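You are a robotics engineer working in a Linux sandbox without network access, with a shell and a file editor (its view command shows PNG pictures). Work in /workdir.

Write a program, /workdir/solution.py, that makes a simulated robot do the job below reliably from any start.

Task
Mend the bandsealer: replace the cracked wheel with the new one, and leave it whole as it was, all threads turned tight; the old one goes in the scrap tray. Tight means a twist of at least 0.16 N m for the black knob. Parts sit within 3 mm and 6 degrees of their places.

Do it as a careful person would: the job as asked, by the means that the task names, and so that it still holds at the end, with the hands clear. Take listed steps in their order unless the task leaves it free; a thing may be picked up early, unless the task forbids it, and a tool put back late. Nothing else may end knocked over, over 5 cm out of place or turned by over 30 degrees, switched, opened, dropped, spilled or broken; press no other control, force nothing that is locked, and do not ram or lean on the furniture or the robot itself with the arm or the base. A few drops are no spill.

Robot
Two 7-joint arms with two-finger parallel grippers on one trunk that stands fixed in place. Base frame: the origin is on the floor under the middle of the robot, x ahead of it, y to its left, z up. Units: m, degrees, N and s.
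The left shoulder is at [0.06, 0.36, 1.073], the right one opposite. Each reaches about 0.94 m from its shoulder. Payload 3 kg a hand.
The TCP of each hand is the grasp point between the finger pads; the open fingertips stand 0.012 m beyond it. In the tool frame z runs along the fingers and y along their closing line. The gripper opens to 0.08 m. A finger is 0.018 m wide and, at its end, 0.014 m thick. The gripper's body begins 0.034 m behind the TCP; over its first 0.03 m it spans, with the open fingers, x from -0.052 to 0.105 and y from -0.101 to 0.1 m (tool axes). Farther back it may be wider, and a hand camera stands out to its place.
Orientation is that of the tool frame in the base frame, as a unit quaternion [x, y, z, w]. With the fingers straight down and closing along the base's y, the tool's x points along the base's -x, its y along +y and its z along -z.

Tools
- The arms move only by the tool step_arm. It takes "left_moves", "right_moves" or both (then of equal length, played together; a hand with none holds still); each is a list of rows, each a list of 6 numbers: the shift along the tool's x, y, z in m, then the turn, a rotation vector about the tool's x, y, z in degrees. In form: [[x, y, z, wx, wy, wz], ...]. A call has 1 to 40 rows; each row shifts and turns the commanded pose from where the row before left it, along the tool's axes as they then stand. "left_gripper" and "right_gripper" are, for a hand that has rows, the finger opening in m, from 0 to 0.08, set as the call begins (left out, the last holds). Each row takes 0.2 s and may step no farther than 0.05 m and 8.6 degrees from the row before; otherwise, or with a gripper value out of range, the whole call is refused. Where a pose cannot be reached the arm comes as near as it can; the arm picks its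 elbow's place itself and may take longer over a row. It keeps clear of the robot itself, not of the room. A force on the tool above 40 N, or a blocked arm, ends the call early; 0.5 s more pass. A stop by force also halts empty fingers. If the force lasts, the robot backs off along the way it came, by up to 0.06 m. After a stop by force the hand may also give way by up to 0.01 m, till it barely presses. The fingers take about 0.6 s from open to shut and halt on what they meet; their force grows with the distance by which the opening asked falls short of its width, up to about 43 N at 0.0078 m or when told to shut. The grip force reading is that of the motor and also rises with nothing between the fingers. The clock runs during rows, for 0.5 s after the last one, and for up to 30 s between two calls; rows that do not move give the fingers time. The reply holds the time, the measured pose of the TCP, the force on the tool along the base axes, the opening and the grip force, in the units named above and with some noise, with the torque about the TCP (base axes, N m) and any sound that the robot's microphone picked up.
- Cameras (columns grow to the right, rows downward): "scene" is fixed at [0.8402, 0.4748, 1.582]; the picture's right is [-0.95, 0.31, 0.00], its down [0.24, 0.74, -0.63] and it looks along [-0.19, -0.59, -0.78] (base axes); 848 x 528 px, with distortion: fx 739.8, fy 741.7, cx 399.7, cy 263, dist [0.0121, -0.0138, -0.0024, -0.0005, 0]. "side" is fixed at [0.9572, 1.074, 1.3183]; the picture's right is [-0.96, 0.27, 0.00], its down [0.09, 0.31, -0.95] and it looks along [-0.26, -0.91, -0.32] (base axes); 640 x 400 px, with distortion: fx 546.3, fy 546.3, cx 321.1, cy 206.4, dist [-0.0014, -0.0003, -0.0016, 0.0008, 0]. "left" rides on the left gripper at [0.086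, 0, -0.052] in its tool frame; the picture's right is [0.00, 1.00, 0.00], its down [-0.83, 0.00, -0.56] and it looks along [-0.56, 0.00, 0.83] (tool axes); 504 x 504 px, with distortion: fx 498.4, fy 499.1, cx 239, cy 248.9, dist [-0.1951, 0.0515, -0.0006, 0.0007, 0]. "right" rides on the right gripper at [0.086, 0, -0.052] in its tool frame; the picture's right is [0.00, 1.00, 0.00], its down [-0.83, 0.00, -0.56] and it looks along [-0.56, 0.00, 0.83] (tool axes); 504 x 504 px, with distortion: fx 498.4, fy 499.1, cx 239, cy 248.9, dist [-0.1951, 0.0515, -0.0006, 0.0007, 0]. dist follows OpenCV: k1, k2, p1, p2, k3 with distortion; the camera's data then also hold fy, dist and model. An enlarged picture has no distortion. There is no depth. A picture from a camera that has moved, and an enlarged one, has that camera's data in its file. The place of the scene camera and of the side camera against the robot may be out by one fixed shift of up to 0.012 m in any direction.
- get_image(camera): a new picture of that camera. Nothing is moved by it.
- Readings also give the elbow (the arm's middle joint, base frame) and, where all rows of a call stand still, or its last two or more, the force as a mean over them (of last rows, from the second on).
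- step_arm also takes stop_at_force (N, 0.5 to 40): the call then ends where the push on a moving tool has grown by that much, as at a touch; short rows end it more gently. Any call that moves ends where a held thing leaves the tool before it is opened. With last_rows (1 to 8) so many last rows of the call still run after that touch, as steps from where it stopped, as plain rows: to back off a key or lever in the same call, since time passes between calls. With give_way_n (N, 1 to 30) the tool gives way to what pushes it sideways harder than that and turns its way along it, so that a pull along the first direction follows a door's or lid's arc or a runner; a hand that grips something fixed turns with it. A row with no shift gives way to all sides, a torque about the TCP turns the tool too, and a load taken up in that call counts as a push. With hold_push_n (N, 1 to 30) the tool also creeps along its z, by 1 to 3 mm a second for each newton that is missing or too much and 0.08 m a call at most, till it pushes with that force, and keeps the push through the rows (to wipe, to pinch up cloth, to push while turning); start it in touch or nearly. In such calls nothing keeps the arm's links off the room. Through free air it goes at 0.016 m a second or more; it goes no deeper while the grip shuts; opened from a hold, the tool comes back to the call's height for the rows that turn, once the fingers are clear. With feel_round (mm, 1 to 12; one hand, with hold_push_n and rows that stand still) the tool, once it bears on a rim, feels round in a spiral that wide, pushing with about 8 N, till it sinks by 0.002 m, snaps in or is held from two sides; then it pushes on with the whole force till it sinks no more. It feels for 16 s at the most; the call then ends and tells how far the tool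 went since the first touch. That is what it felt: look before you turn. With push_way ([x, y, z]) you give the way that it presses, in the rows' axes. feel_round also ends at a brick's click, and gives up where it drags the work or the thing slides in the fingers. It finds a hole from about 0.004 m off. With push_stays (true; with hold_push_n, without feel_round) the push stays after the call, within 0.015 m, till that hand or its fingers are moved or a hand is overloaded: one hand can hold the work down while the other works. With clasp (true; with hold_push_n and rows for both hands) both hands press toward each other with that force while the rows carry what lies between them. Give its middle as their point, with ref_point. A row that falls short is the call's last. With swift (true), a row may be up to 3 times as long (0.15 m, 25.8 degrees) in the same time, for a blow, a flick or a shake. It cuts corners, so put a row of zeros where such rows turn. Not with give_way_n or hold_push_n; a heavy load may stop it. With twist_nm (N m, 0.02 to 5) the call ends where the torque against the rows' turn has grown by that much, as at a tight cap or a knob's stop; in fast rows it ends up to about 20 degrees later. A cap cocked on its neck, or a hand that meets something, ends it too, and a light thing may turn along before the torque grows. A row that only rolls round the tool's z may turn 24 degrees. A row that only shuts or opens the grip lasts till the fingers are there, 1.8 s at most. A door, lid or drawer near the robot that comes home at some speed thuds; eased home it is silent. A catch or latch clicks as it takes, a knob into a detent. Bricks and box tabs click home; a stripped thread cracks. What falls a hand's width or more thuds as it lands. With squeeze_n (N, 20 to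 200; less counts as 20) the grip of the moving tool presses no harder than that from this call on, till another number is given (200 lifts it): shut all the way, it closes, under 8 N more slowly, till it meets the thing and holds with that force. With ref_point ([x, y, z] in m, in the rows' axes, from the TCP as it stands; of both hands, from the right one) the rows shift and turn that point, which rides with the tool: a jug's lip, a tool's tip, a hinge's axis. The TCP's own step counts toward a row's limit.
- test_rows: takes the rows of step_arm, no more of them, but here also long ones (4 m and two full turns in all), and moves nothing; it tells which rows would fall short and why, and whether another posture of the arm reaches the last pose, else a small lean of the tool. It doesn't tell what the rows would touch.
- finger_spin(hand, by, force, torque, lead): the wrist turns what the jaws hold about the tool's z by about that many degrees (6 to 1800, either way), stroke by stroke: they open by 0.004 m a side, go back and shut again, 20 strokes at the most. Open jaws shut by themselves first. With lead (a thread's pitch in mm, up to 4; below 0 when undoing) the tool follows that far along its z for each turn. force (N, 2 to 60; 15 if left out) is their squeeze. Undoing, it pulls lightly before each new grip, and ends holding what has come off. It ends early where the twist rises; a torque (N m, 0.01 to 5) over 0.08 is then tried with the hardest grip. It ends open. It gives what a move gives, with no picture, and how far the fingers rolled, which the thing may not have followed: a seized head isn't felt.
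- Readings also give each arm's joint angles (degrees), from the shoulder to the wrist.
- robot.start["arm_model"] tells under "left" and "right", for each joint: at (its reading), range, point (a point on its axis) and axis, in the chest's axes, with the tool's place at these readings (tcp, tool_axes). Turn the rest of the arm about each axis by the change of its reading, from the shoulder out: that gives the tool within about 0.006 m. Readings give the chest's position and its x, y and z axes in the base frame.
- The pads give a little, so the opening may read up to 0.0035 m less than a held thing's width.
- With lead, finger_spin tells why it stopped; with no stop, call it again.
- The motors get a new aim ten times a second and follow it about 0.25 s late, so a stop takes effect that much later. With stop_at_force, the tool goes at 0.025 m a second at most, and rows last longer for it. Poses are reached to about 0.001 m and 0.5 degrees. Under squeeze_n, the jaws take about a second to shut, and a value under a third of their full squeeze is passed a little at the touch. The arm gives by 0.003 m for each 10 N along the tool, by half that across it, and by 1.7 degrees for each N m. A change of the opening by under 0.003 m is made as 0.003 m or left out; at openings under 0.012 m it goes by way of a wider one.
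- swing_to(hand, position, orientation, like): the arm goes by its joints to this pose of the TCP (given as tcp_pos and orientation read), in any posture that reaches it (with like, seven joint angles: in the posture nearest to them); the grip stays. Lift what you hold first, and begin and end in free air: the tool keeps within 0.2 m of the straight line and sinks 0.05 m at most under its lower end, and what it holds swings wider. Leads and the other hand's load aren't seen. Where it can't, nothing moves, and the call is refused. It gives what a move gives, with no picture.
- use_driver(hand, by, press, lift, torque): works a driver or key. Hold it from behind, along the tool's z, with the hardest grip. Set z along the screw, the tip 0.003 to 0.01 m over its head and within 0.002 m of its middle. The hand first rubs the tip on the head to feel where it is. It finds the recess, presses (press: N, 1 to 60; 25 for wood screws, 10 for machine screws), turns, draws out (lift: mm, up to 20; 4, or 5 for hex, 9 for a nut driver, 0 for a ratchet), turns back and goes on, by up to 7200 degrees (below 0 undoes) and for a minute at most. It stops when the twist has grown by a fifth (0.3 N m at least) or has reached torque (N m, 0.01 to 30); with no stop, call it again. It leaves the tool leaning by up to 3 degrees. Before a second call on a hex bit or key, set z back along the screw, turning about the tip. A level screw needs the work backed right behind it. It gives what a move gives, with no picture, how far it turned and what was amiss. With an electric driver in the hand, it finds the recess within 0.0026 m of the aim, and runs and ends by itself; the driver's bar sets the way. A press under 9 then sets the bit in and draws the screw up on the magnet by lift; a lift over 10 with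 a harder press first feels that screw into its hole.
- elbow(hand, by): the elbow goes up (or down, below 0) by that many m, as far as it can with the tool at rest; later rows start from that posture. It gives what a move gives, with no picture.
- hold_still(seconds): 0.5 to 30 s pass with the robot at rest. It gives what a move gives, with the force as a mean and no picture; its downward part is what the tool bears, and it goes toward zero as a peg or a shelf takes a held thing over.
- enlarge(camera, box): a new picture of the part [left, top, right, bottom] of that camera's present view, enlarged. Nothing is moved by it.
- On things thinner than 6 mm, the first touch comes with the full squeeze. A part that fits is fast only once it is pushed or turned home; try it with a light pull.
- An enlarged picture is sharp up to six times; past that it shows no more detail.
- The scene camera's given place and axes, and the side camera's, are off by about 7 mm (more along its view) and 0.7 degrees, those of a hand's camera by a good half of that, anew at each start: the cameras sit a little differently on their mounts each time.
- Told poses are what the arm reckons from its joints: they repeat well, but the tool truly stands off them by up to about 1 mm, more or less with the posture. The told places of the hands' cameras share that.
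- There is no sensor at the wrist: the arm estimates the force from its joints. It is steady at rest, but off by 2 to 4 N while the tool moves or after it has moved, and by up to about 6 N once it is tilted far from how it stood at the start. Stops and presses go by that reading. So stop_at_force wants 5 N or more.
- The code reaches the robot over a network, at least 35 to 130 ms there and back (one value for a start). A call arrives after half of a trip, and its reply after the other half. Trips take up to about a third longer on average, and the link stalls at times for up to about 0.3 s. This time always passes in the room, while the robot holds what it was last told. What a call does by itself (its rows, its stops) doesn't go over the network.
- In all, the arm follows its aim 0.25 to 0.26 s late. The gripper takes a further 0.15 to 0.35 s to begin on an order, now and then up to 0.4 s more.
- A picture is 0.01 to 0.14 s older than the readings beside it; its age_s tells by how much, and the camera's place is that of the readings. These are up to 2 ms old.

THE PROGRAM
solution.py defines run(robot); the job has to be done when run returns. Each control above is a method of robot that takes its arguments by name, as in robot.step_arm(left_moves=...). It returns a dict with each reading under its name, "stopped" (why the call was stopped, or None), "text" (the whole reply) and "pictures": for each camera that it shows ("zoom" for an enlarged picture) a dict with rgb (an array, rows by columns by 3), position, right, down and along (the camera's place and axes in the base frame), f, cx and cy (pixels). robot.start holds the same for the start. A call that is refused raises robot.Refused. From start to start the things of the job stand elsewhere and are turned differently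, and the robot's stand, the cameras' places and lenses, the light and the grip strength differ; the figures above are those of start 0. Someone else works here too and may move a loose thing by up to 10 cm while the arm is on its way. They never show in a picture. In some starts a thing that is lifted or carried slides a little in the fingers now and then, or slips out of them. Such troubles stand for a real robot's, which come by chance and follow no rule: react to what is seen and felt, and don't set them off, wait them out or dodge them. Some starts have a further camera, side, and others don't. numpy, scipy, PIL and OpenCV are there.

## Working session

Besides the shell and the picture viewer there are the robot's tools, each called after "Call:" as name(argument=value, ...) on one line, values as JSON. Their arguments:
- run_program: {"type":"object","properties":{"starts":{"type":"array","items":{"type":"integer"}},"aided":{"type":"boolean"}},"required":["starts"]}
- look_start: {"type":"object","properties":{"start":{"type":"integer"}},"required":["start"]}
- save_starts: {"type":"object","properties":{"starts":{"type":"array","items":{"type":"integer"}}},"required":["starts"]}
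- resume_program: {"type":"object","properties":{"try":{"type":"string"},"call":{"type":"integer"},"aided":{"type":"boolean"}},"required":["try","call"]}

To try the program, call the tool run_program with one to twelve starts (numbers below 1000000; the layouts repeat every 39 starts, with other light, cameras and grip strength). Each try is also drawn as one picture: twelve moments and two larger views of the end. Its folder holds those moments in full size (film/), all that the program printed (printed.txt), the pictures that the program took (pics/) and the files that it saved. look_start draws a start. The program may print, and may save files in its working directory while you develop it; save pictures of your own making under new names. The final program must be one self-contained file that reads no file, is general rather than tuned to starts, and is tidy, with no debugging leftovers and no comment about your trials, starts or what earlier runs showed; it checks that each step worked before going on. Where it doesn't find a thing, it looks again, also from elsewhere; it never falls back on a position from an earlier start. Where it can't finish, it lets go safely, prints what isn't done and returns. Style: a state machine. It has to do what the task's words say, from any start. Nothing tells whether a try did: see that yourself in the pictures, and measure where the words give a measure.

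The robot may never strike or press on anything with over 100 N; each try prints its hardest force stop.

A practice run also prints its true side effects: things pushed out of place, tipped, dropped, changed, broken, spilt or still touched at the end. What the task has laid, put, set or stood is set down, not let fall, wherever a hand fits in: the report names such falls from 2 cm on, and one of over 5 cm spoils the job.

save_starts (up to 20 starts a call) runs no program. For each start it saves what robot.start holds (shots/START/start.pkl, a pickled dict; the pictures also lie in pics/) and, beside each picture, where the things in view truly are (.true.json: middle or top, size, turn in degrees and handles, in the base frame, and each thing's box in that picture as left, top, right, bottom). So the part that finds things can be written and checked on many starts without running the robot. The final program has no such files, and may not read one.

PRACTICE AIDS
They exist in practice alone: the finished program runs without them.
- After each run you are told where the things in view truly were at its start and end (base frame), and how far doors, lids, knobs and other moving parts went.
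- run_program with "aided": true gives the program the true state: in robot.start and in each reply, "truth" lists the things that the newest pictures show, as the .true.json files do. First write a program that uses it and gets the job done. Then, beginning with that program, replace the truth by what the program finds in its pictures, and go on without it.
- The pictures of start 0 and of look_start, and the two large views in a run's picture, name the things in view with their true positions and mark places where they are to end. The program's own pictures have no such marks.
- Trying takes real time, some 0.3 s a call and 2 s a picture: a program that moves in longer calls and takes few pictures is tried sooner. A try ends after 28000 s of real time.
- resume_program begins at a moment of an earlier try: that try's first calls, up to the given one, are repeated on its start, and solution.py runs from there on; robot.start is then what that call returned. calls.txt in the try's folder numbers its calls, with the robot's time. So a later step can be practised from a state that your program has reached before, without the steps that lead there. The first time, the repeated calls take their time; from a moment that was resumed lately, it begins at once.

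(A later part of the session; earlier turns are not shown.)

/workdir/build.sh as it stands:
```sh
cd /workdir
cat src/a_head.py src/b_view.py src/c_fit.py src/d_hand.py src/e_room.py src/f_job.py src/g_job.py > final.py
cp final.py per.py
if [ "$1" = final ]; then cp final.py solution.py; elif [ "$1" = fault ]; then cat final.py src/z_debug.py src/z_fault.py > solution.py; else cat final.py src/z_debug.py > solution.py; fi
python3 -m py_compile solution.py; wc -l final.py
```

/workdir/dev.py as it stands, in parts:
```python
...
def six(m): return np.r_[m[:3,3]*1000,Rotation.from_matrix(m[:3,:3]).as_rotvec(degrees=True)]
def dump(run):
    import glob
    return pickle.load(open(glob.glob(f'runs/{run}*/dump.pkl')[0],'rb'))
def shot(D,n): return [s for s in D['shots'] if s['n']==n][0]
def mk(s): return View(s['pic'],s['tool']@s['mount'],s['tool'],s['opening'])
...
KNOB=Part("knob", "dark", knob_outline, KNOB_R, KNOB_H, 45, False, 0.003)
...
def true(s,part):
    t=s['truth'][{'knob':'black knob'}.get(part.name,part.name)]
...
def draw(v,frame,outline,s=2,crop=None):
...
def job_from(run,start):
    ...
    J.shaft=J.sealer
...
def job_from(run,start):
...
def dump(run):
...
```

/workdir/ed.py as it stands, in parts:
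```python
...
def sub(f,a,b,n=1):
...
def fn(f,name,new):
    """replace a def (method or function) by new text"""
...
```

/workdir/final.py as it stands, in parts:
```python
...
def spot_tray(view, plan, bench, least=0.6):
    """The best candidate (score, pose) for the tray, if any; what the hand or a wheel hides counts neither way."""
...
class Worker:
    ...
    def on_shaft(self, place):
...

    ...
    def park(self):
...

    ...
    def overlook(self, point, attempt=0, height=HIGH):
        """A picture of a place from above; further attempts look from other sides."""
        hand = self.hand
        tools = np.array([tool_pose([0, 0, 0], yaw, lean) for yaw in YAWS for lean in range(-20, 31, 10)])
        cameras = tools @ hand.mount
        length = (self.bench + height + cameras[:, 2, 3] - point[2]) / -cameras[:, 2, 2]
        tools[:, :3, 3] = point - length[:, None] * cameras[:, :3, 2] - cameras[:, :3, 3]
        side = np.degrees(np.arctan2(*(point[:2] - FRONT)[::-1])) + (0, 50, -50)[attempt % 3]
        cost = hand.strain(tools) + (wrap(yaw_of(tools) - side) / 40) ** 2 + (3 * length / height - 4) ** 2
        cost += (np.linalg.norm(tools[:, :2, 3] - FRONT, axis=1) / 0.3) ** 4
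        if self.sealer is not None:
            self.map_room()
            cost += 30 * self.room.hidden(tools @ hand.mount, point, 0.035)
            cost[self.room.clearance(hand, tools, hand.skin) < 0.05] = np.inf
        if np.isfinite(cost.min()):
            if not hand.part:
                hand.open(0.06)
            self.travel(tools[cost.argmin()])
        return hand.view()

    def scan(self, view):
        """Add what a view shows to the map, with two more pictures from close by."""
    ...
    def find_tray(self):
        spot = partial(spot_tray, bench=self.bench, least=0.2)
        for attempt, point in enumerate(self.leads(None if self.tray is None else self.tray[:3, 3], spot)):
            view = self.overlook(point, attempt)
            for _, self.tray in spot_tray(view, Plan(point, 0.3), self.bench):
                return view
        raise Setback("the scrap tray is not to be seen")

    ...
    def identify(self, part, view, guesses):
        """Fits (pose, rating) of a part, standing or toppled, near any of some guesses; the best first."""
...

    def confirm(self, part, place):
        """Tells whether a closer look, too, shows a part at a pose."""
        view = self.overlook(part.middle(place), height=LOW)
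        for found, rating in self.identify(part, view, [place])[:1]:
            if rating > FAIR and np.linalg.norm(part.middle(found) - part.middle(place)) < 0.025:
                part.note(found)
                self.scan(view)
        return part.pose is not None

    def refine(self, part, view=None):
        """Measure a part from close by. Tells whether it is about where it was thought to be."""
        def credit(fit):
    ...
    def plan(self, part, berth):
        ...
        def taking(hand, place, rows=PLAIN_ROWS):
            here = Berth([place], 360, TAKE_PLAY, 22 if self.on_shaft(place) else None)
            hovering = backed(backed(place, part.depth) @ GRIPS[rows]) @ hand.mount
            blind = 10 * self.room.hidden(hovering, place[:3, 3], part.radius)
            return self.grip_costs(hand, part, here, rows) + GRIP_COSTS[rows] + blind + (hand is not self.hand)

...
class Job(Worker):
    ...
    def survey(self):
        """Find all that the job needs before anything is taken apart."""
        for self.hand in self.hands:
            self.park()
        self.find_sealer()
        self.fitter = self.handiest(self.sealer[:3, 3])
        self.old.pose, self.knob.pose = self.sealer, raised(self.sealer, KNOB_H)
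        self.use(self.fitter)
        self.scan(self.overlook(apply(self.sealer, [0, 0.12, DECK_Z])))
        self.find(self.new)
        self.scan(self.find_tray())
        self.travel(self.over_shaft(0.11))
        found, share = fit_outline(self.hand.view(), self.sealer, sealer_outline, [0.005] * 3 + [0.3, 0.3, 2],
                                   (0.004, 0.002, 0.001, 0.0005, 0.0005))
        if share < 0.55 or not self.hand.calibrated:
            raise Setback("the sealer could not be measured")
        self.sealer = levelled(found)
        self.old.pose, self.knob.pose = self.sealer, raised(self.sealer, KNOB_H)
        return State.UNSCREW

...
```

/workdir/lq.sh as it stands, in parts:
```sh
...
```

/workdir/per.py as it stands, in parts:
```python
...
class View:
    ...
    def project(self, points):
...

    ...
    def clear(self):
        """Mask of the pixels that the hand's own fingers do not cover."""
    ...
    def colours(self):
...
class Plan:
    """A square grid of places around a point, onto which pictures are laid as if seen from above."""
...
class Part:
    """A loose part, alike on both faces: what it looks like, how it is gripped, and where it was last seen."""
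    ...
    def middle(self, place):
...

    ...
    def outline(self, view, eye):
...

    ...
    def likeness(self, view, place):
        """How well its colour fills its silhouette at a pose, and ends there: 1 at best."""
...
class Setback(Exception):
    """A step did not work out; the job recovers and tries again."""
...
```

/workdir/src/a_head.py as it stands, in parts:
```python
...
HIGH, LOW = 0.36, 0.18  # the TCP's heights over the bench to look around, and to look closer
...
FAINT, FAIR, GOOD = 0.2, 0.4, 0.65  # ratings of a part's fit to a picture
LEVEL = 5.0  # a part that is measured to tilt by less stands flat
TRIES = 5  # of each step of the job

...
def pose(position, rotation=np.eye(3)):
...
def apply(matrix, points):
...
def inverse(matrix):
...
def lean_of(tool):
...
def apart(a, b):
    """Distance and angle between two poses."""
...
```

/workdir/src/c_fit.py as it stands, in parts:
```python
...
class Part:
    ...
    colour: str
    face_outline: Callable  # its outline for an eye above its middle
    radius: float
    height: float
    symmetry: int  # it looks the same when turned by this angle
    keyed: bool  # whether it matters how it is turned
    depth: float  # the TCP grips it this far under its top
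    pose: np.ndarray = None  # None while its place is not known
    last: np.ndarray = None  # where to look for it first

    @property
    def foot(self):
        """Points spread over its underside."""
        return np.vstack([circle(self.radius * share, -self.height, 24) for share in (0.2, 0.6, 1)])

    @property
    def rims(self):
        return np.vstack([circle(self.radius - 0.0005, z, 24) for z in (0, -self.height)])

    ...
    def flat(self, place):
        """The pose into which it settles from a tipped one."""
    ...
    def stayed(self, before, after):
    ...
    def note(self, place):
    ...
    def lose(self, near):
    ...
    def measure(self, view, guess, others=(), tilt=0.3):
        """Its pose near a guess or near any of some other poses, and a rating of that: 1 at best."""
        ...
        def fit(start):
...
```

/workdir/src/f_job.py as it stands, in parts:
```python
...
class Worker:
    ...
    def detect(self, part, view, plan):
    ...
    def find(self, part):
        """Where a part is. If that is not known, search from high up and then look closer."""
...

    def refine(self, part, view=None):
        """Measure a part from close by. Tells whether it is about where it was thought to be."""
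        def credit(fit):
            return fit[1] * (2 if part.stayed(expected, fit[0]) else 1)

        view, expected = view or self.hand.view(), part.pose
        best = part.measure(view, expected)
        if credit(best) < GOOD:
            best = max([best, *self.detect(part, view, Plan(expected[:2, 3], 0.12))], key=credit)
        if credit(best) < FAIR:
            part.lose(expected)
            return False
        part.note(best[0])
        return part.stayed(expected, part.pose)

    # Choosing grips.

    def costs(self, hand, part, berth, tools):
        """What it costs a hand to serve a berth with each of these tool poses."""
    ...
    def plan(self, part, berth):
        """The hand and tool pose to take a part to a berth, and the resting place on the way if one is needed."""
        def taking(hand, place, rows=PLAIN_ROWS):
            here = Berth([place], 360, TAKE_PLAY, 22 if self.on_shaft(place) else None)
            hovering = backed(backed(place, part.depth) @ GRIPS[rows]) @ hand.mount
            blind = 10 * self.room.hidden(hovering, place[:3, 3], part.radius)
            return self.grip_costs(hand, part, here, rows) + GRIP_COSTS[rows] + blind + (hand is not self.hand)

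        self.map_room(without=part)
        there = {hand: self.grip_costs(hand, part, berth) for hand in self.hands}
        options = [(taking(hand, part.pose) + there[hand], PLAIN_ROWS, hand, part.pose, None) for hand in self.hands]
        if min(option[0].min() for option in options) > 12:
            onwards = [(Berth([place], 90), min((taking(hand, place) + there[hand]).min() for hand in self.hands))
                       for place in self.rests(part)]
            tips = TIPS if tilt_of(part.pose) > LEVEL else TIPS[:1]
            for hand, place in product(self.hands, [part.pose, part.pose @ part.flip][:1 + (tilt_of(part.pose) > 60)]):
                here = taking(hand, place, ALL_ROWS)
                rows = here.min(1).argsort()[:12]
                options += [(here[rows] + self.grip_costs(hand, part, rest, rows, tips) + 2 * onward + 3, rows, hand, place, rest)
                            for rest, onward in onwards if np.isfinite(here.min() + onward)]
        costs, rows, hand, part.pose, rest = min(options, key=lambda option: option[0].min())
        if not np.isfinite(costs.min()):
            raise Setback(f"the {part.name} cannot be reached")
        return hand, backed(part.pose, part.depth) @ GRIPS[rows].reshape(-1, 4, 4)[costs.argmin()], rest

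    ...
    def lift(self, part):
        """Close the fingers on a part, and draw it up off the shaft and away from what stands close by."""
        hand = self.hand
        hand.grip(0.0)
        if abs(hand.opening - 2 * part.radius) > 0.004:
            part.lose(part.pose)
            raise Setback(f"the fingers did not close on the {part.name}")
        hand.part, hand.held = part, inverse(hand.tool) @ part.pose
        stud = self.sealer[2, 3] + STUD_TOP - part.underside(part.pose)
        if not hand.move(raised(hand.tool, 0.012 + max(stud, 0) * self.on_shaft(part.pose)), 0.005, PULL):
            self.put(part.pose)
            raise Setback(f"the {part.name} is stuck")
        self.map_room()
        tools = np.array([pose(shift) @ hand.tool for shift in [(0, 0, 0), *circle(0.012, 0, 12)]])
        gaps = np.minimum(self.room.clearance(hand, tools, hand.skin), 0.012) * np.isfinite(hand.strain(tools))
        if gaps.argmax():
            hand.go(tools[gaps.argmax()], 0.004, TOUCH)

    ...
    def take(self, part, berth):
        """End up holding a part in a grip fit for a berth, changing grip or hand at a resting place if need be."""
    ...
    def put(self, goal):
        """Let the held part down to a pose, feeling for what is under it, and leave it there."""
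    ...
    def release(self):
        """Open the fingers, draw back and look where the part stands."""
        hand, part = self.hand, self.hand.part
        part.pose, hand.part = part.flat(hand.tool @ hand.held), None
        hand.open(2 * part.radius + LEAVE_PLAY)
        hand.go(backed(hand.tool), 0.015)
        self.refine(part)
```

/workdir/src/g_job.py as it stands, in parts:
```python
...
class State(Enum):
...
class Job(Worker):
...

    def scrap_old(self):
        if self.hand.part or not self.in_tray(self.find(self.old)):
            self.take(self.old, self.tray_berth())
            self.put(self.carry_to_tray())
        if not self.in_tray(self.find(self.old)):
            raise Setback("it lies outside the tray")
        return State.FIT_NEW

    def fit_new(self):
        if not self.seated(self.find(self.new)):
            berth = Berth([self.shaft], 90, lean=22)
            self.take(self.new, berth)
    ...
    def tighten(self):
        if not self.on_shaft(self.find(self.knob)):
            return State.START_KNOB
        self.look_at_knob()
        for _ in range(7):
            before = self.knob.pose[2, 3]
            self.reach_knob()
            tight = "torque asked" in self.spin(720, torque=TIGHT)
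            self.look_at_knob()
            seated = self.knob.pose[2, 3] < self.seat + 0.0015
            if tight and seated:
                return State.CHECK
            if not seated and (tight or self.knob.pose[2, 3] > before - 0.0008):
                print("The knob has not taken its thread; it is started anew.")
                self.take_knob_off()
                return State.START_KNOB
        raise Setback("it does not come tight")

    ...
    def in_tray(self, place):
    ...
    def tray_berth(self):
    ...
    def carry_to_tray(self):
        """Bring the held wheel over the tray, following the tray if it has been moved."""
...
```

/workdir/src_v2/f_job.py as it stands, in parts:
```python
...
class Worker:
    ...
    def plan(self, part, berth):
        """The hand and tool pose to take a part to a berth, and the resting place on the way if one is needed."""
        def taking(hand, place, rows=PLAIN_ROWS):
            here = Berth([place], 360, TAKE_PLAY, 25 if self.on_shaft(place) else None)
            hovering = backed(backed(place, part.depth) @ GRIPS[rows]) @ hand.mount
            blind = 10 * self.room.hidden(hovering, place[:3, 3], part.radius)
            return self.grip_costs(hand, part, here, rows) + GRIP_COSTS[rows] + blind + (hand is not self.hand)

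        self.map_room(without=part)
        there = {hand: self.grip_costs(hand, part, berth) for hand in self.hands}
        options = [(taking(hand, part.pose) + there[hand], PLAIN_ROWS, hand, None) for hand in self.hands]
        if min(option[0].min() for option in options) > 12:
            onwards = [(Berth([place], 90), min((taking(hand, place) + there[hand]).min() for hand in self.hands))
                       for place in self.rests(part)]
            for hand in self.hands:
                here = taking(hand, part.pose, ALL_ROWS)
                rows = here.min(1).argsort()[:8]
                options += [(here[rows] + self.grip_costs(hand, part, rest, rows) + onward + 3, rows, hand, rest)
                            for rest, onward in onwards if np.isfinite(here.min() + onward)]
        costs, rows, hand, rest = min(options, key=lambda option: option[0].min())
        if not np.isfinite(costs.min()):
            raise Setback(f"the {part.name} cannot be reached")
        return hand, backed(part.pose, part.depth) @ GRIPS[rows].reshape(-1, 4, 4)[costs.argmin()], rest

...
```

```bash
cd /workdir && cp -r src src_v4 && cat > e7.py <<'EOF'
from ed import *
sub('c_fit.py','''    last: np.ndarray = None  # where to look for it first
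''','''    last: np.ndarray = None  # where to look for it first
    set_down: bool = True  # False from when it is picked up until it is put down again
''')
fn('f_job.py','refine','''
    def refine(self, part, view=None):
        """Measure a part from close by. Tells whether it is about where it was thought to be."""
        def credit(fit):
            return fit[1] * (2 if part.stayed(expected, fit[0]) else apart(expected, fit[0])[0] < 0.04)

        view, expected = view or self.hand.view(), part.pose
        best = part.measure(view, expected)
        if credit(best) < GOOD:
            best = max([best, *self.detect(part, view, Plan(expected[:2, 3], 0.05))], key=credit)
        if credit(best) < FAIR:
            part.lose(expected)
            return False
        part.note(best[0])
        return part.stayed(expected, part.pose)
''')
sub('f_job.py','''        if not np.isfinite(costs.min()):
            raise Setback(f"the {part.name} cannot be reached")''','''        if not np.isfinite(costs.min()):
            part.lose(part.pose)
            raise Setback(f"the {part.name} cannot be reached")''')
sub('f_job.py','''        hand.part, hand.held = part, inverse(hand.tool) @ part.pose
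''','''        hand.part, hand.held, part.set_down = part, inverse(hand.tool) @ part.pose, False
''')
sub('f_job.py','''        part.pose, hand.part = part.flat(hand.tool @ hand.held), None
''','''        part.pose, part.set_down, hand.part = part.flat(hand.tool @ hand.held), True, None
''')
fn('g_job.py','scrap_old','''
    def scrap_old(self):
        """A wheel that has fallen into the tray is taken up and set down, too, unless that proves impossible."""
        unsettled = not self.old.set_down and self.visits[self.step] < TRIES
        if self.hand.part or unsettled or not self.in_tray(self.find(self.old)):
            self.take(self.old, self.tray_berth())
            self.put(self.carry_to_tray())
        if not self.in_tray(self.find(self.old)):
            raise Setback("it lies outside the tray")
        return State.FIT_NEW
''')
sub('g_job.py','''            seated = self.knob.pose[2, 3] < self.seat + 0.0015
            if tight and seated:
                return State.CHECK
            if not seated and (tight or self.knob.pose[2, 3] > before - 0.0008):
''','''            seated, stalled = self.knob.pose[2, 3] < self.seat + 0.0015, self.knob.pose[2, 3] > before - 0.0008
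            if seated and tight:
                return State.CHECK
            if seated and stalled:
                break
            if tight or stalled:
''')
EOF
python3 e7.py && sh build.sh && sh lq.sh 019_start26 INJECT 30; echo; sh lq.sh 019_start22 INJECT 24;  echo; sh lq.sh 019_start24 INJECT 24
```

```text
1470 final.py
INJECT
!! setback the knob slipped out of the fingers
== recover cpu 46
== park_knob cpu 46
71  knob share 0.61 d 0.38 tilt 89.6 err [2.5 0.7 0.2] yaw 22.1 tt 90
77  knob share 0.43 d 0.28 tilt 39.6 err [37.7 14.3 -27.5] yaw 21.0 tt 90
81  knob share 0.53 d 0.62 tilt 20.1 err [364.5 -336.7 -28.3] yaw -6.4 tt 90
83  knob share 0.48 d 0.59 tilt 21.0 err [183.9 -478.3 -28.4] yaw -9.3 tt 90
90  knob share 0.29 d 0.66 tilt 88.2 err [553.0 -201.9 -69.9] yaw -13.6 tt 90
95  knob share 0.29 d 0.70 tilt 35.3 err [552.8 -196.3 -72.6] yaw 9.1 tt 90
97  knob share 0.69 d 0.38 tilt 89.5 err [-2.7 1.7 0.2] yaw -21.6 tt 90
103  knob share 0.40 d 0.29 tilt 40.9 err [41.5 13.3 -27.8] yaw 7.7 tt 90
105  knob share 0.73 d 0.39 tilt 89.2 err [2.5 -1.6 -0.1] yaw 21.5 tt 90
111  knob share 0.34 d 0.29 tilt 138.2 err [40.7 14.5 -29.1] yaw -10.8 tt 90
113  knob share 0.25 d 0.64 tilt 86.9 err [180.9 450.7 -76.3] yaw -17.0 tt 90
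119  knob share 0.12 d 0.40 tilt 71.6 err [208.4 495.8 -114.6] yaw -7.1 tt 90
121  knob share 0.17 d 0.28 tilt 88.7 err [-119.4 153.7 -91.5] yaw -7.2 tt 90
124  knob share 0.60 d 0.47 tilt 89.8 err [3.1 2.1 -0.6] yaw 22.3 tt 90
130  knob share 0.41 d 0.29 tilt 64.0 err [47.8 24.7 -29.9] yaw 7.4 tt 90
132  knob share 0.19 d 0.24 tilt 101.7 err [-188.2 -166.4 -48.6] yaw 1.4 tt 90
134  knob share 0.65 d 0.41 tilt 63.6 err [12.4 -10.2 -27.8] yaw -19.8 tt 90
140  knob share 0.39 d 0.52 tilt 71.2 err [309.6 -83.8 -68.6] yaw -22.2 tt 90
146  knob share 0.69 d 0.40 tilt 90.0 err [-2.9 1.3 -0.3] yaw -21.7 tt 90
152  knob share 0.43 d 0.29 tilt 113.4 err [36.5 19.0 -23.4] yaw 1.9 tt 90
154  knob share 0.62 d 0.40 tilt 88.8 err [-1.3 3.8 -4.8] yaw -20.3 tt 90
160  knob share 0.42 d 0.29 tilt 114.2 err [38.2 19.1 -24.2] yaw 5.6 tt 90
!! setback the knob is not to be seen
== recover cpu 257
== park_knob cpu 257
164  knob share 0.61 d 0.38 tilt 89.7 err [2.4 0.0 0.7] yaw 22.2 tt 90

INJECT
!! setback the knob slipped out of the fingers
== recover cpu 47
== park_knob cpu 47
71  knob share 0.56 d 0.34 tilt 60.1 err [-23.4 -2.5 48.2] yaw -6.9 tt 90
77  knob share 0.32 d 0.16 tilt 87.6 err [-8.4 -0.6 30.0] yaw -10.5 tt 90
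79  knob share 0.49 d 0.17 tilt 90.6 err [-48.3 -6.6 26.4] yaw -10.6 tt 90
84  knob share 0.68 d 0.64 tilt 78.3 err [391.6 -173.8 -31.2] yaw -1.9 tt 90
90  knob share 0.66 d 0.58 tilt 68.6 err [367.4 -165.5 -29.9] yaw 6.9 tt 90
96  knob share 0.54 d 0.82 tilt 75.8 err [792.5 -83.7 -115.2] yaw 2.5 tt 90
99  knob share 0.56 d 0.39 tilt 88.3 err [-32.5 -20.6 47.6] yaw 14.8 tt 90
105  knob share 0.11 d 0.18 tilt 88.0 err [-9.1 -0.9 4.2] yaw 1.2 tt 90
107  knob share 0.33 d 0.40 tilt 0.4 err [3.5 0.6 -5.5] yaw -3.8 tt 90
113  knob share 0.29 d 0.16 tilt 34.1 err [-36.8 -6.4 22.9] yaw 0.6 tt 90
115  knob share 0.20 d 0.29 tilt 116.8 err [-20.8 -36.7 -90.8] yaw 8.5 tt 90
117  knob share 0.19 d 0.44 tilt 68.1 err [-36.3 64.0 -79.6] yaw 19.8 tt 90
119  knob share 0.48 d 0.35 tilt 86.2 err [-36.1 -35.9 69.1] yaw 10.1 tt 90
125  knob share 0.03 d 0.16 tilt 41.8 err [7.9 -24.7 47.2] yaw 7.5 tt 90
127  knob share 0.44 d 0.18 tilt 27.8 err [-35.0 -5.3 17.2] yaw -22.3 tt 90
129  knob share 0.44 d 0.82 tilt 32.4 err [532.3 217.3 -98.8] yaw 18.7 tt 90
135  knob share 0.09 d 0.23 tilt 92.4 err [25.4 37.3 -4.7] yaw 21.1 tt 90
137  knob share 0.44 d 0.72 tilt 41.7 err [399.7 -357.4 -129.7] yaw 18.3 tt 90
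143  knob share 0.44 d 0.30 tilt 68.5 err [50.3 2.5 -29.7] yaw -12.5 tt 90
145  knob share 0.04 d 0.14 tilt 114.7 err [1.9 -14.3 52.3] yaw 8.3 tt 90

INJECT
!! setback the knob slipped out of the fingers
== recover cpu 48
== park_knob cpu 48
72  knob share 0.31 d 0.42 tilt 4.2 err [2.7 2.2 -0.3] yaw -0.2 tt 0
78  knob share 0.25 d 0.24 tilt 3.9 err [2.1 0.4 -1.0] yaw -0.0 tt 0
82  knob share 0.25 d 0.52 tilt 88.9 err [185.6 205.3 9.6] yaw 10.2 tt 0
84  knob share 0.43 d 0.47 tilt 3.7 err [6.9 -3.4 -6.9] yaw 2.1 tt 0
90  knob share 0.35 d 0.24 tilt 0.8 err [-0.2 1.3 2.8] yaw 0.6 tt 0
92  knob share 0.31 d 0.64 tilt 81.7 err [196.1 521.3 -13.3] yaw 1.4 tt 0
94  knob share 0.19 d 0.69 tilt 63.5 err [173.7 503.3 -9.4] yaw 3.8 tt 0
96  knob share 0.42 d 0.52 tilt 88.1 err [16.8 -16.7 -47.2] yaw 17.9 tt 0
102  knob share 0.36 d 0.24 tilt 0.4 err [0.0 1.9 2.0] yaw 0.6 tt 0
104  knob share 0.27 d 0.71 tilt 40.8 err [295.6 632.8 -49.3] yaw 5.0 tt 0
106  knob share 0.46 d 0.43 tilt 4.2 err [3.1 3.2 -5.2] yaw 1.1 tt 0
112  knob share 0.29 d 0.24 tilt 0.4 err [0.3 0.8 3.8] yaw 0.2 tt 0
114  knob share 0.44 d 0.74 tilt 43.8 err [596.4 342.7 17.8] yaw 7.1 tt 0
120  knob share 0.40 d 0.52 tilt 69.6 err [415.8 31.1 13.2] yaw 3.5 tt 0
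126  knob share 0.45 d 0.46 tilt 89.7 err [-226.7 198.0 47.8] yaw -19.7 tt 0
132  knob share 0.03 d 0.22 tilt 59.4 err [-188.1 122.1 27.6] yaw -4.5 tt 0
134  knob share 0.32 d 0.46 tilt 0.5 err [2.3 3.5 1.0] yaw 0.3 tt 0
140  knob share 0.26 d 0.24 tilt 0.2 err [0.6 0.5 2.9] yaw 0.0 tt 0
!! setback the knob is not to be seen
== recover cpu 243
```

```bash
cd /workdir && cat s.py; python3 s.py 504 3 019_26:71,77 019_22:71,77 019_24:72,78
```

```text
# s.py size cols run:n,n ...   montage of hand-camera shots
import sys,cv2,numpy as np,pickle,glob
size,cols=int(sys.argv[1]),int(sys.argv[2]);T=[]
for a in sys.argv[3:]:
    r,ns=a.split(':');D=pickle.load(open(f'runs/{r.replace("_","_start")}/dump.pkl','rb'))
    for n in ns.split(','):
        s=min(D['shots'],key=lambda s:abs(s['n']-int(n)));im=cv2.resize(np.asarray(s['pic']['rgb'],np.uint8)[...,::-1],(size,size),interpolation=cv2.INTER_AREA)
        cv2.putText(im,f"{r}:{s['n']}",(3,14),0,0.5,(0,255,255),1);T.append(im)
while len(T)%cols:T.append(T[0]*0)
cv2.imwrite('v/a.jpg',np.vstack([np.hstack(T[i:i+cols]) for i in range(0,len(T),cols)]))
```

View /workdir/v/a.jpg

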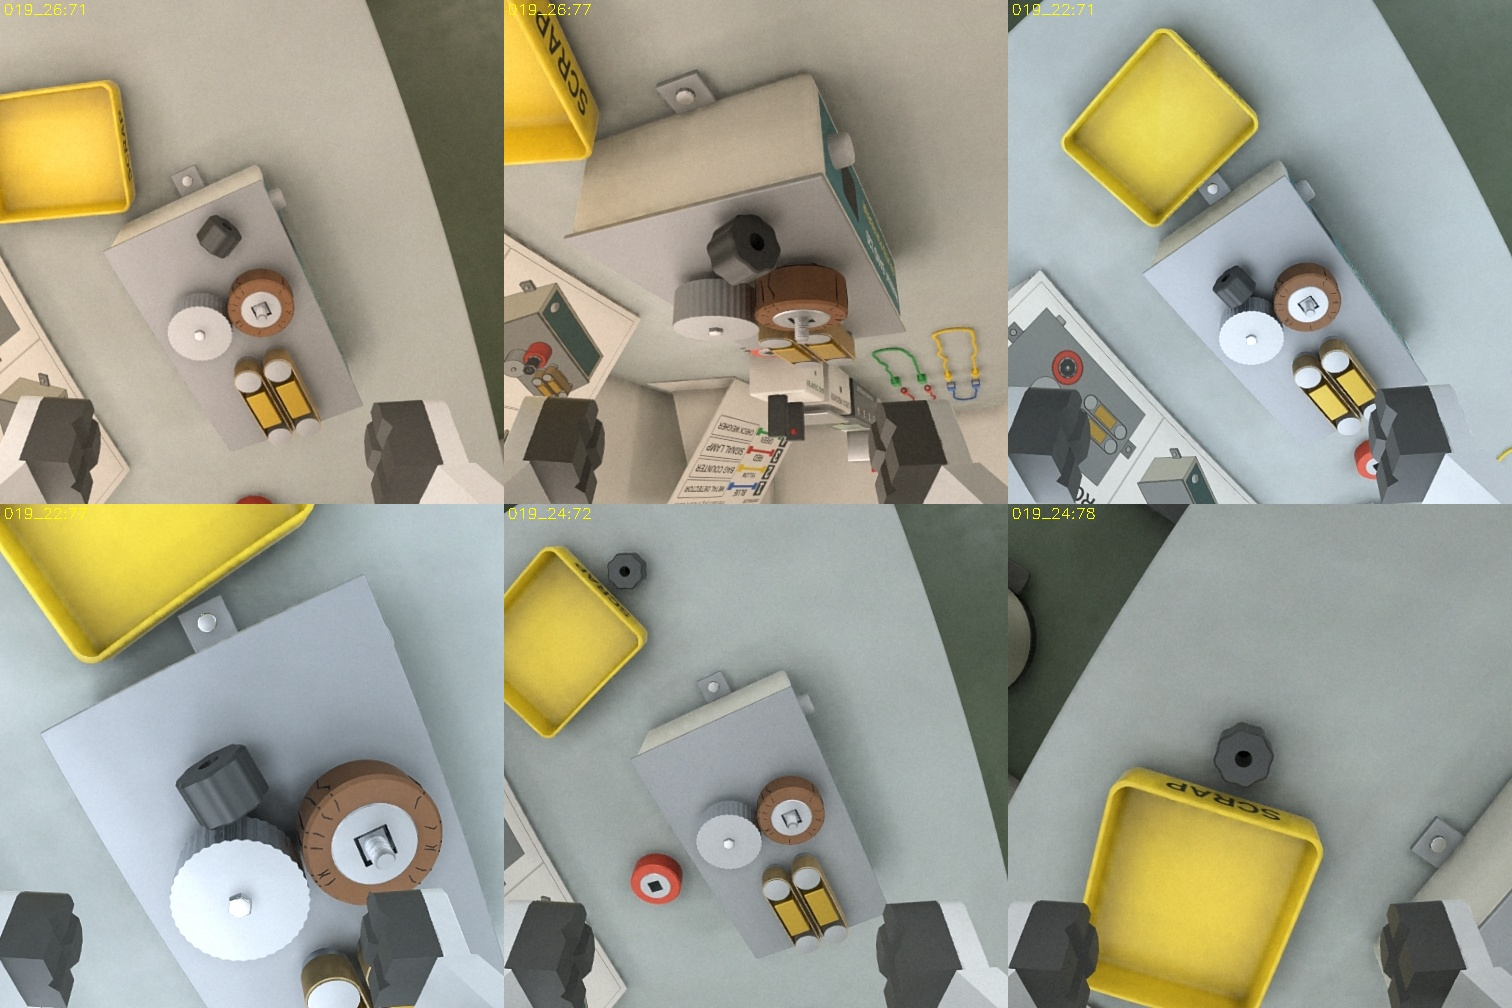

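```bash
cd /workdir && cat t23.py dev.py | head -80
```

```text
from dev import *
import sys
T=[]
for a in sys.argv[1:]:
    r,n,nm=a.split(':');s=shot(dump(r.replace('_','_start')),int(n));v=mk(s);p=dict(k=KNOB,o=OLD,n=NEW)[nm];g=true(s,p)
    F,rt=p.measure(v,g);print(a,'rating %.2f like %.2f'%(rt,p.likeness(v,F)))
    im=draw(v,F,p.outline,2,crop=400)
    m=cv2.resize(v.colours[p.colour].astype(np.uint8)*255,None,fx=2,fy=2);c=(v.project(apply(F,[0,0,-.01]))*2).astype(int);c=np.clip(c,200,808)
    T.append(np.vstack([im,np.dstack([m[c[1]-200:c[1]+200,c[0]-200:c[0]+200]]*3)]))
cv2.imwrite('v/a.jpg',np.hstack(T))
from per import *
import per,pickle
np.set_printoptions(suppress=True,linewidth=170,precision=2)
def six(m): return np.r_[m[:3,3]*1000,Rotation.from_matrix(m[:3,:3]).as_rotvec(degrees=True)]
def dump(run):
    import glob
    return pickle.load(open(glob.glob(f'runs/{run}*/dump.pkl')[0],'rb'))
def shot(D,n): return [s for s in D['shots'] if s['n']==n][0]
def mk(s): return View(s['pic'],s['tool']@s['mount'],s['tool'],s['opening'])
W=Worker.__new__(Worker)
KNOB=Part("knob", "dark", knob_outline, KNOB_R, KNOB_H, 45, False, 0.003)
OLD=Part("cracked wheel", "brown", wheel_outline, WHEEL_R, WHEEL_H, 90, False, 0.002)
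NEW=Part("new wheel", "red", wheel_outline, WHEEL_R, WHEEL_H, 90, True, 0.002)
def true(s,part):
    t=s['truth'][{'knob':'black knob'}.get(part.name,part.name)]
    return yawed(t['yaw']+(22.5 if part.name=='knob' else 0),np.array(t['centre'])+UP*part.height/2)
def draw(v,frame,outline,s=2,crop=None):
    im=cv2.resize(v.rgb.astype(np.uint8),None,fx=s,fy=s,interpolation=cv2.INTER_CUBIC)
    loc=inverse(v.camera)@frame
    for p,t,_ in outline(v,inverse(loc)[:3,3]):
        for u in v.pixels(apply(loc,p)): cv2.circle(im,tuple(np.round((u+.5)*s-.5).astype(int)),1,(0,255,0),-1)
    p,px,n,tr=find_edges(v,frame,outline,2.5,True)
    for u in px: cv2.circle(im,tuple(np.round((u+.5)*s-.5).astype(int)),1,(0,0,255),-1)
    if crop:
        c=(v.project(apply(frame,[0,0,-.01]))*s).astype(int);c=np.clip(c,crop//2,504*s-crop//2);im=im[c[1]-crop//2:c[1]+crop//2,c[0]-crop//2:c[0]+crop//2]
    return im[...,::-1]
class FakeRobot:
    def __init__(s,i): s.start=pickle.load(open(f'shots/{i%39}/start.pkl','rb'))
def job_from(run,start):
    D=dump(run);J=Job(FakeRobot(start));J.sealer,J.tray,J.room.points=D['sealer'],D['tray'],D['points']
    J.hand=J.fitter=J.handiest(J.sealer[:3,3]);T=D['shots'][-1]
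    for p in (J.knob,J.old,J.new):
        try:p.pose=true(T,p)
        except KeyError:pass
    J.shaft=J.sealer
    return J
def topview(J):
    J.map_room();h=(J.room.distance==0).sum(0)*2
    return cv2.applyColorMap(np.clip(h*1.3,0,255).astype(np.uint8),cv2.COLORMAP_JET)[::-1]
def topzoom(J,p,half=.2,s=3):
    J.map_room();h=(J.room.heights-BENCH_Z)*1000
    im=cv2.applyColorMap(np.clip(h*1.6,0,255).astype(np.uint8),cv2.COLORMAP_JET)
    _,r,c=J.room.cells(apply(J.room.to_sealer,p));n=int(half/.002)
    im=cv2.copyMakeBorder(im,n,n,n,n,0)[r:r+2*n,c:c+2*n];im=cv2.resize(im,None,fx=s,fy=s,interpolation=0)
    for q in apply(J.room.to_sealer,J.room.points):
        u=((q[:2]-apply(J.room.to_sealer,p)[:2]+half)/.002*s).astype(int)
        if q[2]>BENCH_Z+.048: cv2.circle(im,tuple(u),0,(255,255,255))
    return im[::-1]
def job_from(run,start):
    D=dump(f'{run}_start{start}');J=Job(FakeRobot(start));J.sealer,J.tray,J.room.points=D['sealer'],D['tray'],D['points']
    J.hand=J.fitter=J.handiest(J.sealer[:3,3]);T=D['shots'][-1]
    for p in (J.knob,J.old,J.new):
        try:p.pose=true(T,p)
        except KeyError:pass
    J.shaft=J.sealer
    return J
def dump(run):
    import glob
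    return pickle.load(open((glob.glob(f'runs/{run}/dump.pkl')+glob.glob(f'runs/{run}*/dump.pkl'))[0],'rb'))
```

```bash
cd /workdir && export OMP_NUM_THREADS=1 && cat > t29.py <<'EOF'
from dev import *
s=shot(dump('019_start24'),78);v=mk(s);p=KNOB;g=true(s,p)
F,rt=p.measure(v,g);print(rt,p.likeness(v,F),six(inverse(g)@F))
a=draw(v,F,p.outline,7,crop=600)
c=(v.project(apply(F,[0,0,-.01]))*7).astype(int)
b=cv2.resize(v.rgb.astype(np.uint8),None,fx=7,fy=7,interpolation=cv2.INTER_CUBIC)[c[1]-300:c[1]+300,c[0]-300:c[0]+300,::-1]
cv2.imwrite('v/a.jpg',np.hstack([a,b]))
print(apply(inverse(F),v.camera[:3,3]))
for pts,t,_ in p.outline(v,apply(inverse(F),v.camera[:3,3])): print(len(pts))
EOF
python3 t29.py
```

```text
0.25342533 0.35250893 [-0.83 -0.67  3.02 -0.09  0.24  0.06]
[ 0.06 -0.01  0.23]
0
0
48
55
41
41
```

View /workdir/v/a.jpg

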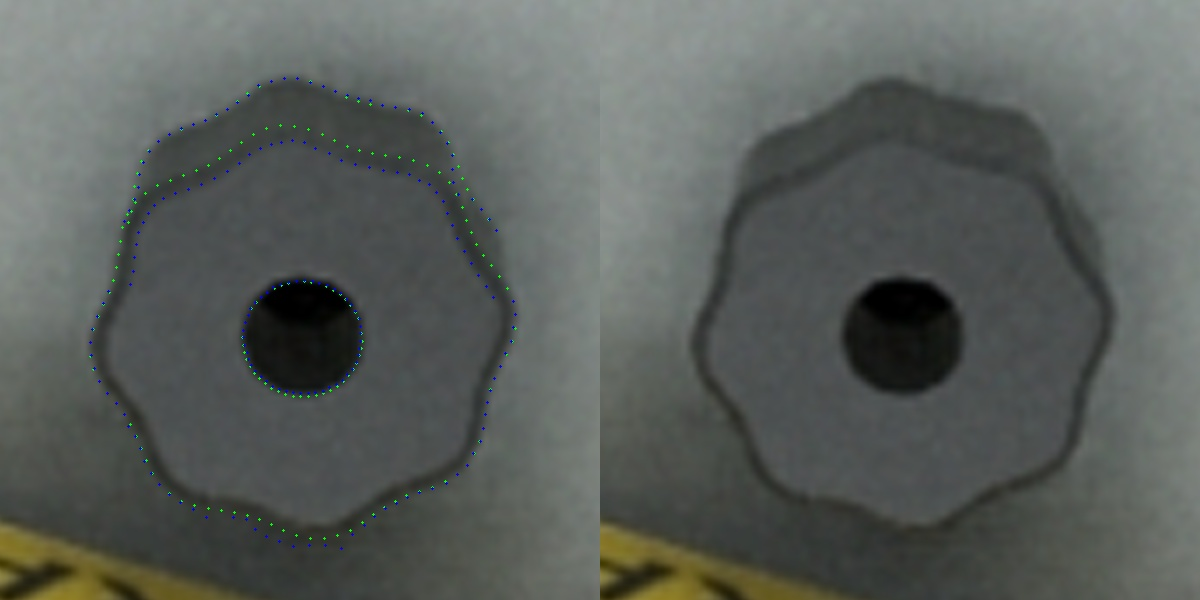

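```bash
cd /workdir && cat t25.py; for r in runs/018* runs/019*; do echo $r $(grep -h INJECT $r/printed.txt | cut -c1-60); done
```

```text
# detect the knob in every search view after a drop
from dev import *
import sys,glob
for run in sys.argv[1:]:
    r,st=run.split('_');J=job_from(r,int(st));D=dump(f'{r}_start{st}')
    for s in D['shots']:
        t=s['truth'].get('black knob')
        if not t or s['held'] is not None or s['state'] not in ('PARK_KNOB','START_KNOB'): continue
        v=mk(s);c=np.array(t['centre']);d=np.linalg.norm(v.camera[:3,3]-c);u=v.project(c)
        if d<.15 or (s['n']-2 in [q['n'] for q in D['shots']] and d>.2 and apart(shot(D,s['n']-2)['tool'],s['tool'])[0]<.08): continue
        F=J.detect(J.knob,v,Plan(c,.3))
        print(run,s['n'],'d %.2f'%d,'in' if (u>0).all() and (u<504).all() else 'OUT','tt',t['tilt'],' | '.join('%.2f e%.0f t%.0f'%(q,1000*np.linalg.norm(J.knob.middle(f)-c),tilt_of(f)) for f,q in F[:6]),flush=True)
runs/018_start1
runs/018_start11
runs/018_start12
runs/018_start13
runs/018_start2
runs/018_start26 INJECT knob call 63 at [0.012, 0.014, 0.043]
runs/018_start3 INJECT knob call 64 at [0.055, 0.068, 0.038]
runs/018_start4 INJECT knob call 120 at [0.049, 0.059, 0.034]
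runs/018_start6 INJECT knob call 65 at [0.046, 0.058, 0.04] INJECT cracked wheel call 110 at [0.161, 0.097, 0.052]
runs/018_start7 INJECT knob call 206 at [-0.0, -0.002, 0.052]
runs/018_start8 INJECT cracked wheel call 79 at [0.08, 0.019, 0.047]
runs/018_start9 INJECT knob call 66 at [0.065, 0.078, 0.022] INJECT cracked wheel call 116 at [0.207, 0.12, -0.033]
runs/019_start15 INJECT cracked wheel call 148 at [0.056, -0.004, 0.054]
runs/019_start16
runs/019_start17 INJECT knob call 69 at [0.065, 0.079, 0.057]
runs/019_start18 INJECT new wheel call 104 at [-0.213, 0.136, 0.001]
runs/019_start19 INJECT cracked wheel call 85 at [0.209, 0.131, 0.059]
runs/019_start21 INJECT knob call 67 at [0.065, 0.078, 0.067]
runs/019_start22 INJECT knob call 66 at [0.031, 0.037, 0.07]
runs/019_start23 INJECT knob call 66 at [0.052, 0.064, 0.068]
runs/019_start24 INJECT knob call 67 at [0.024, 0.027, 0.078]
runs/019_start25 INJECT cracked wheel call 87 at [0.203, 0.073, 0.036]
runs/019_start26 INJECT knob call 66 at [0.012, 0.013, 0.074]
runs/019_start28 INJECT knob call 69 at [0.065, 0.079, 0.057]
```

```bash
cd /workdir && export OMP_NUM_THREADS=1 && cat > t25.py <<'EOF'
# detect the knob in every search view after a drop
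from dev import *
import sys,glob
mode=sys.argv[1]
def likeness(self, view, place):
    inside = np.zeros(view.clear.shape, np.uint8)
    cv2.fillConvexPoly(inside, cv2.convexHull(np.rint(view.project(apply(place, self.rims))).astype(np.int32)), 1)
    width = 0.25 * self.radius * view.focal[0] / apart(view.camera, place)[0]
    disc = cv2.getStructuringElement(cv2.MORPH_ELLIPSE, (2 * round(width) + 1,) * 2)
    bands = ((inside > cv2.erode(inside, disc)) & view.clear, (cv2.dilate(inside, disc, iterations=2) > inside) & view.clear)
    tint = -1.4*view.shade if self.colour == "dark" else view.colours[self.colour]
    filled, spilt = (tint[band].mean() if band.any() else np.nan for band in bands)
    return np.nan_to_num(np.clip((filled - spilt) / 0.7, 0, 1))
if mode=='1': Part.likeness=likeness
for run in sys.argv[2:]:
    r,st=run.split('_');J=job_from(r,int(st));D=dump(f'{r}_start{st}');k=0;o=[]
    for s in D['shots']:
        t=s['truth'].get('black knob')
        if not t or s['held'] is not None or s['state'] not in ('PARK_KNOB','START_KNOB'): continue
        v=mk(s);c=np.array(t['centre']);d=np.linalg.norm(v.camera[:3,3]-c);u=v.project(c)
        if d<.15 or (s['n']-2 in [q['n'] for q in D['shots']] and d>.2 and apart(shot(D,s['n']-2)['tool'],s['tool'])[0]<.08): continue
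        if not ((u>0).all() and (u<504).all()): continue
        F=J.detect(J.knob,v,Plan(c,.3));e=[np.linalg.norm(J.knob.middle(f)-c) for f,q in F]
        o.append('%d d%.2f T%.2f F%.2f'%(s['n'],d,max([q for (f,q),x in zip(F,e) if x<.009]+[0]),max([q for (f,q),x in zip(F,e) if x>=.009]+[0])));k+=1
        if k>5: break
    print(run,' | '.join(o),flush=True)
EOF
(python3 t25.py 0 019_24 019_26 019_21 019_23 019_28 018_6 018_26 > o0 &  python3 t25.py 1 019_24 019_26 019_21 019_23 019_28 018_6 018_26 > o1; wait); cat o0; echo; cat o1
```

```text
019_24 72 d0.42 T0.31 F0.16 | 78 d0.25 T0.25 F0.36 | 84 d0.47 T0.44 F0.43 | 90 d0.25 T0.36 F0.11 | 96 d0.47 T0.28 F0.14 | 102 d0.25 T0.36 F0.10
019_26 71 d0.38 T0.61 F0.30 | 77 d0.23 T0.00 F0.24 | 97 d0.38 T0.69 F0.11 | 103 d0.24 T0.00 F0.34 | 105 d0.39 T0.73 F0.34 | 111 d0.23 T0.00 F0.35
019_21 72 d0.37 T0.67 F0.05 | 79 d0.22 T0.00 F0.25 | 81 d0.19 T0.00 F0.41
019_23 71 d0.40 T0.65 F0.30 | 77 d0.22 T0.46 F0.13 | 84 d0.16 T0.27 F0.35 | 98 d0.16 T0.60 F0.38 | 103 d0.16 T0.71 F0.00 | 118 d0.16 T0.85 F0.23
019_28 74 d0.38 T0.61 F0.19 | 80 d0.24 T0.00 F0.21 | 88 d0.44 T0.00 F0.35 | 92 d0.16 T0.34 F0.55 | 106 d0.16 T0.61 F0.07
018_6 70 d0.41 T0.50 F0.05 | 76 d0.23 T0.54 F0.36 | 83 d0.15 T0.40 F0.26 | 97 d0.15 T0.74 F0.19 | 194 d0.15 T0.77 F0.00
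018_26 68 d0.39 T0.49 F0.15 | 74 d0.23 T0.00 F0.26 | 96 d0.42 T0.48 F0.14 | 102 d0.24 T0.00 F0.29 | 104 d0.17 T0.00 F0.26 | 106 d0.41 T0.73 F0.38

019_24 72 d0.42 T0.51 F0.24 | 78 d0.25 T0.44 F0.55 | 84 d0.47 T0.00 F0.67 | 90 d0.25 T0.58 F0.19 | 96 d0.47 T0.44 F0.22 | 102 d0.25 T0.58 F0.19
019_26 71 d0.38 T0.78 F0.50 | 77 d0.23 T0.00 F0.39 | 97 d0.38 T1.00 F0.20 | 103 d0.24 T0.00 F0.62 | 105 d0.39 T0.77 F0.51 | 111 d0.23 T0.00 F0.63
019_21 72 d0.37 T0.89 F0.08 | 79 d0.22 T0.00 F0.44 | 81 d0.19 T0.00 F0.58
019_23 71 d0.40 T0.78 F0.43 | 77 d0.22 T0.58 F0.26 | 84 d0.16 T0.41 F0.57 | 98 d0.16 T0.88 F0.18 | 103 d0.16 T0.87 F0.00 | 118 d0.16 T0.90 F0.34
019_28 74 d0.38 T0.93 F0.32 | 80 d0.24 T0.00 F0.38 | 88 d0.44 T0.00 F0.61 | 92 d0.16 T0.42 F0.66 | 106 d0.16 T0.82 F0.11
018_6 70 d0.41 T0.78 F0.09 | 76 d0.23 T0.78 F0.52 | 83 d0.15 T0.58 F0.44 | 97 d0.15 T0.83 F0.35 | 194 d0.15 T0.84 F0.00
018_26 68 d0.39 T0.74 F0.15 | 74 d0.23 T0.00 F0.39 | 96 d0.42 T0.73 F0.23 | 102 d0.24 T0.00 F0.48 | 104 d0.17 T0.00 F0.45 | 106 d0.41 T0.77 F0.45
```

```bash
cd /workdir && cat > e7.py <<'EOF'
from ed import *
sub('f_job.py','''+ (3 * length / height - 4) ** 2''','''+ (lean_of(cameras) / 45) ** 4''')
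fn('f_job.py','confirm','''
    def confirm(self, part, place):
        """Tells whether a closer look, too, shows a part at a pose. A faint fit will do if it agrees closely."""
        view = self.overlook(part.middle(place), height=LOW)
        for found, rating in self.identify(part, view, [place])[:1]:
            distance = np.linalg.norm(part.middle(found) - part.middle(place))
            if distance < 0.025 and rating > (FAINT if distance < 0.008 else FAIR):
                part.note(found)
                self.scan(view)
        return part.pose is not None
''')
sub('g_job.py','''        for self.hand in self.hands:
            self.park()
''','''        for hand in self.hands:
            self.hand = hand
            self.park()
''')
sub('f_job.py','''            for _, self.tray in spot_tray(view, Plan(point, 0.3), self.bench):
                return view
''','''            seen = spot_tray(view, Plan(point, 0.3), self.bench)
            if seen:
                self.tray = seen[0][1]
                return view
''')
sub('a_head.py','''TRIES = 5''','''SHAFT_LEAN = 22  # the most that a tool may lean while it takes a wheel off the shaft or puts one on
TRIES = 5''')
sub('f_job.py','22 if self.on_shaft(place)','SHAFT_LEAN if self.on_shaft(place)')
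sub('g_job.py','lean=22','lean=SHAFT_LEAN')
EOF
python3 e7.py && sh build.sh && awk 'length>120{print FILENAME": "FNR": "length}' src/[a-g]_*.py; python3 -m pyflakes final.py 2>&1 | head
```

```text
1475 final.py
src/a_head.py: 150: 128
src/c_fit.py: 184: 122
src/d_hand.py: 34: 123
src/d_hand.py: 98: 121
src/e_room.py: 55: 121
src/f_job.py: 146: 127
src/f_job.py: 228: 122
src/f_job.py: 254: 130
src/g_job.py: 222: 125
python3.13: No module named pyflakes
```

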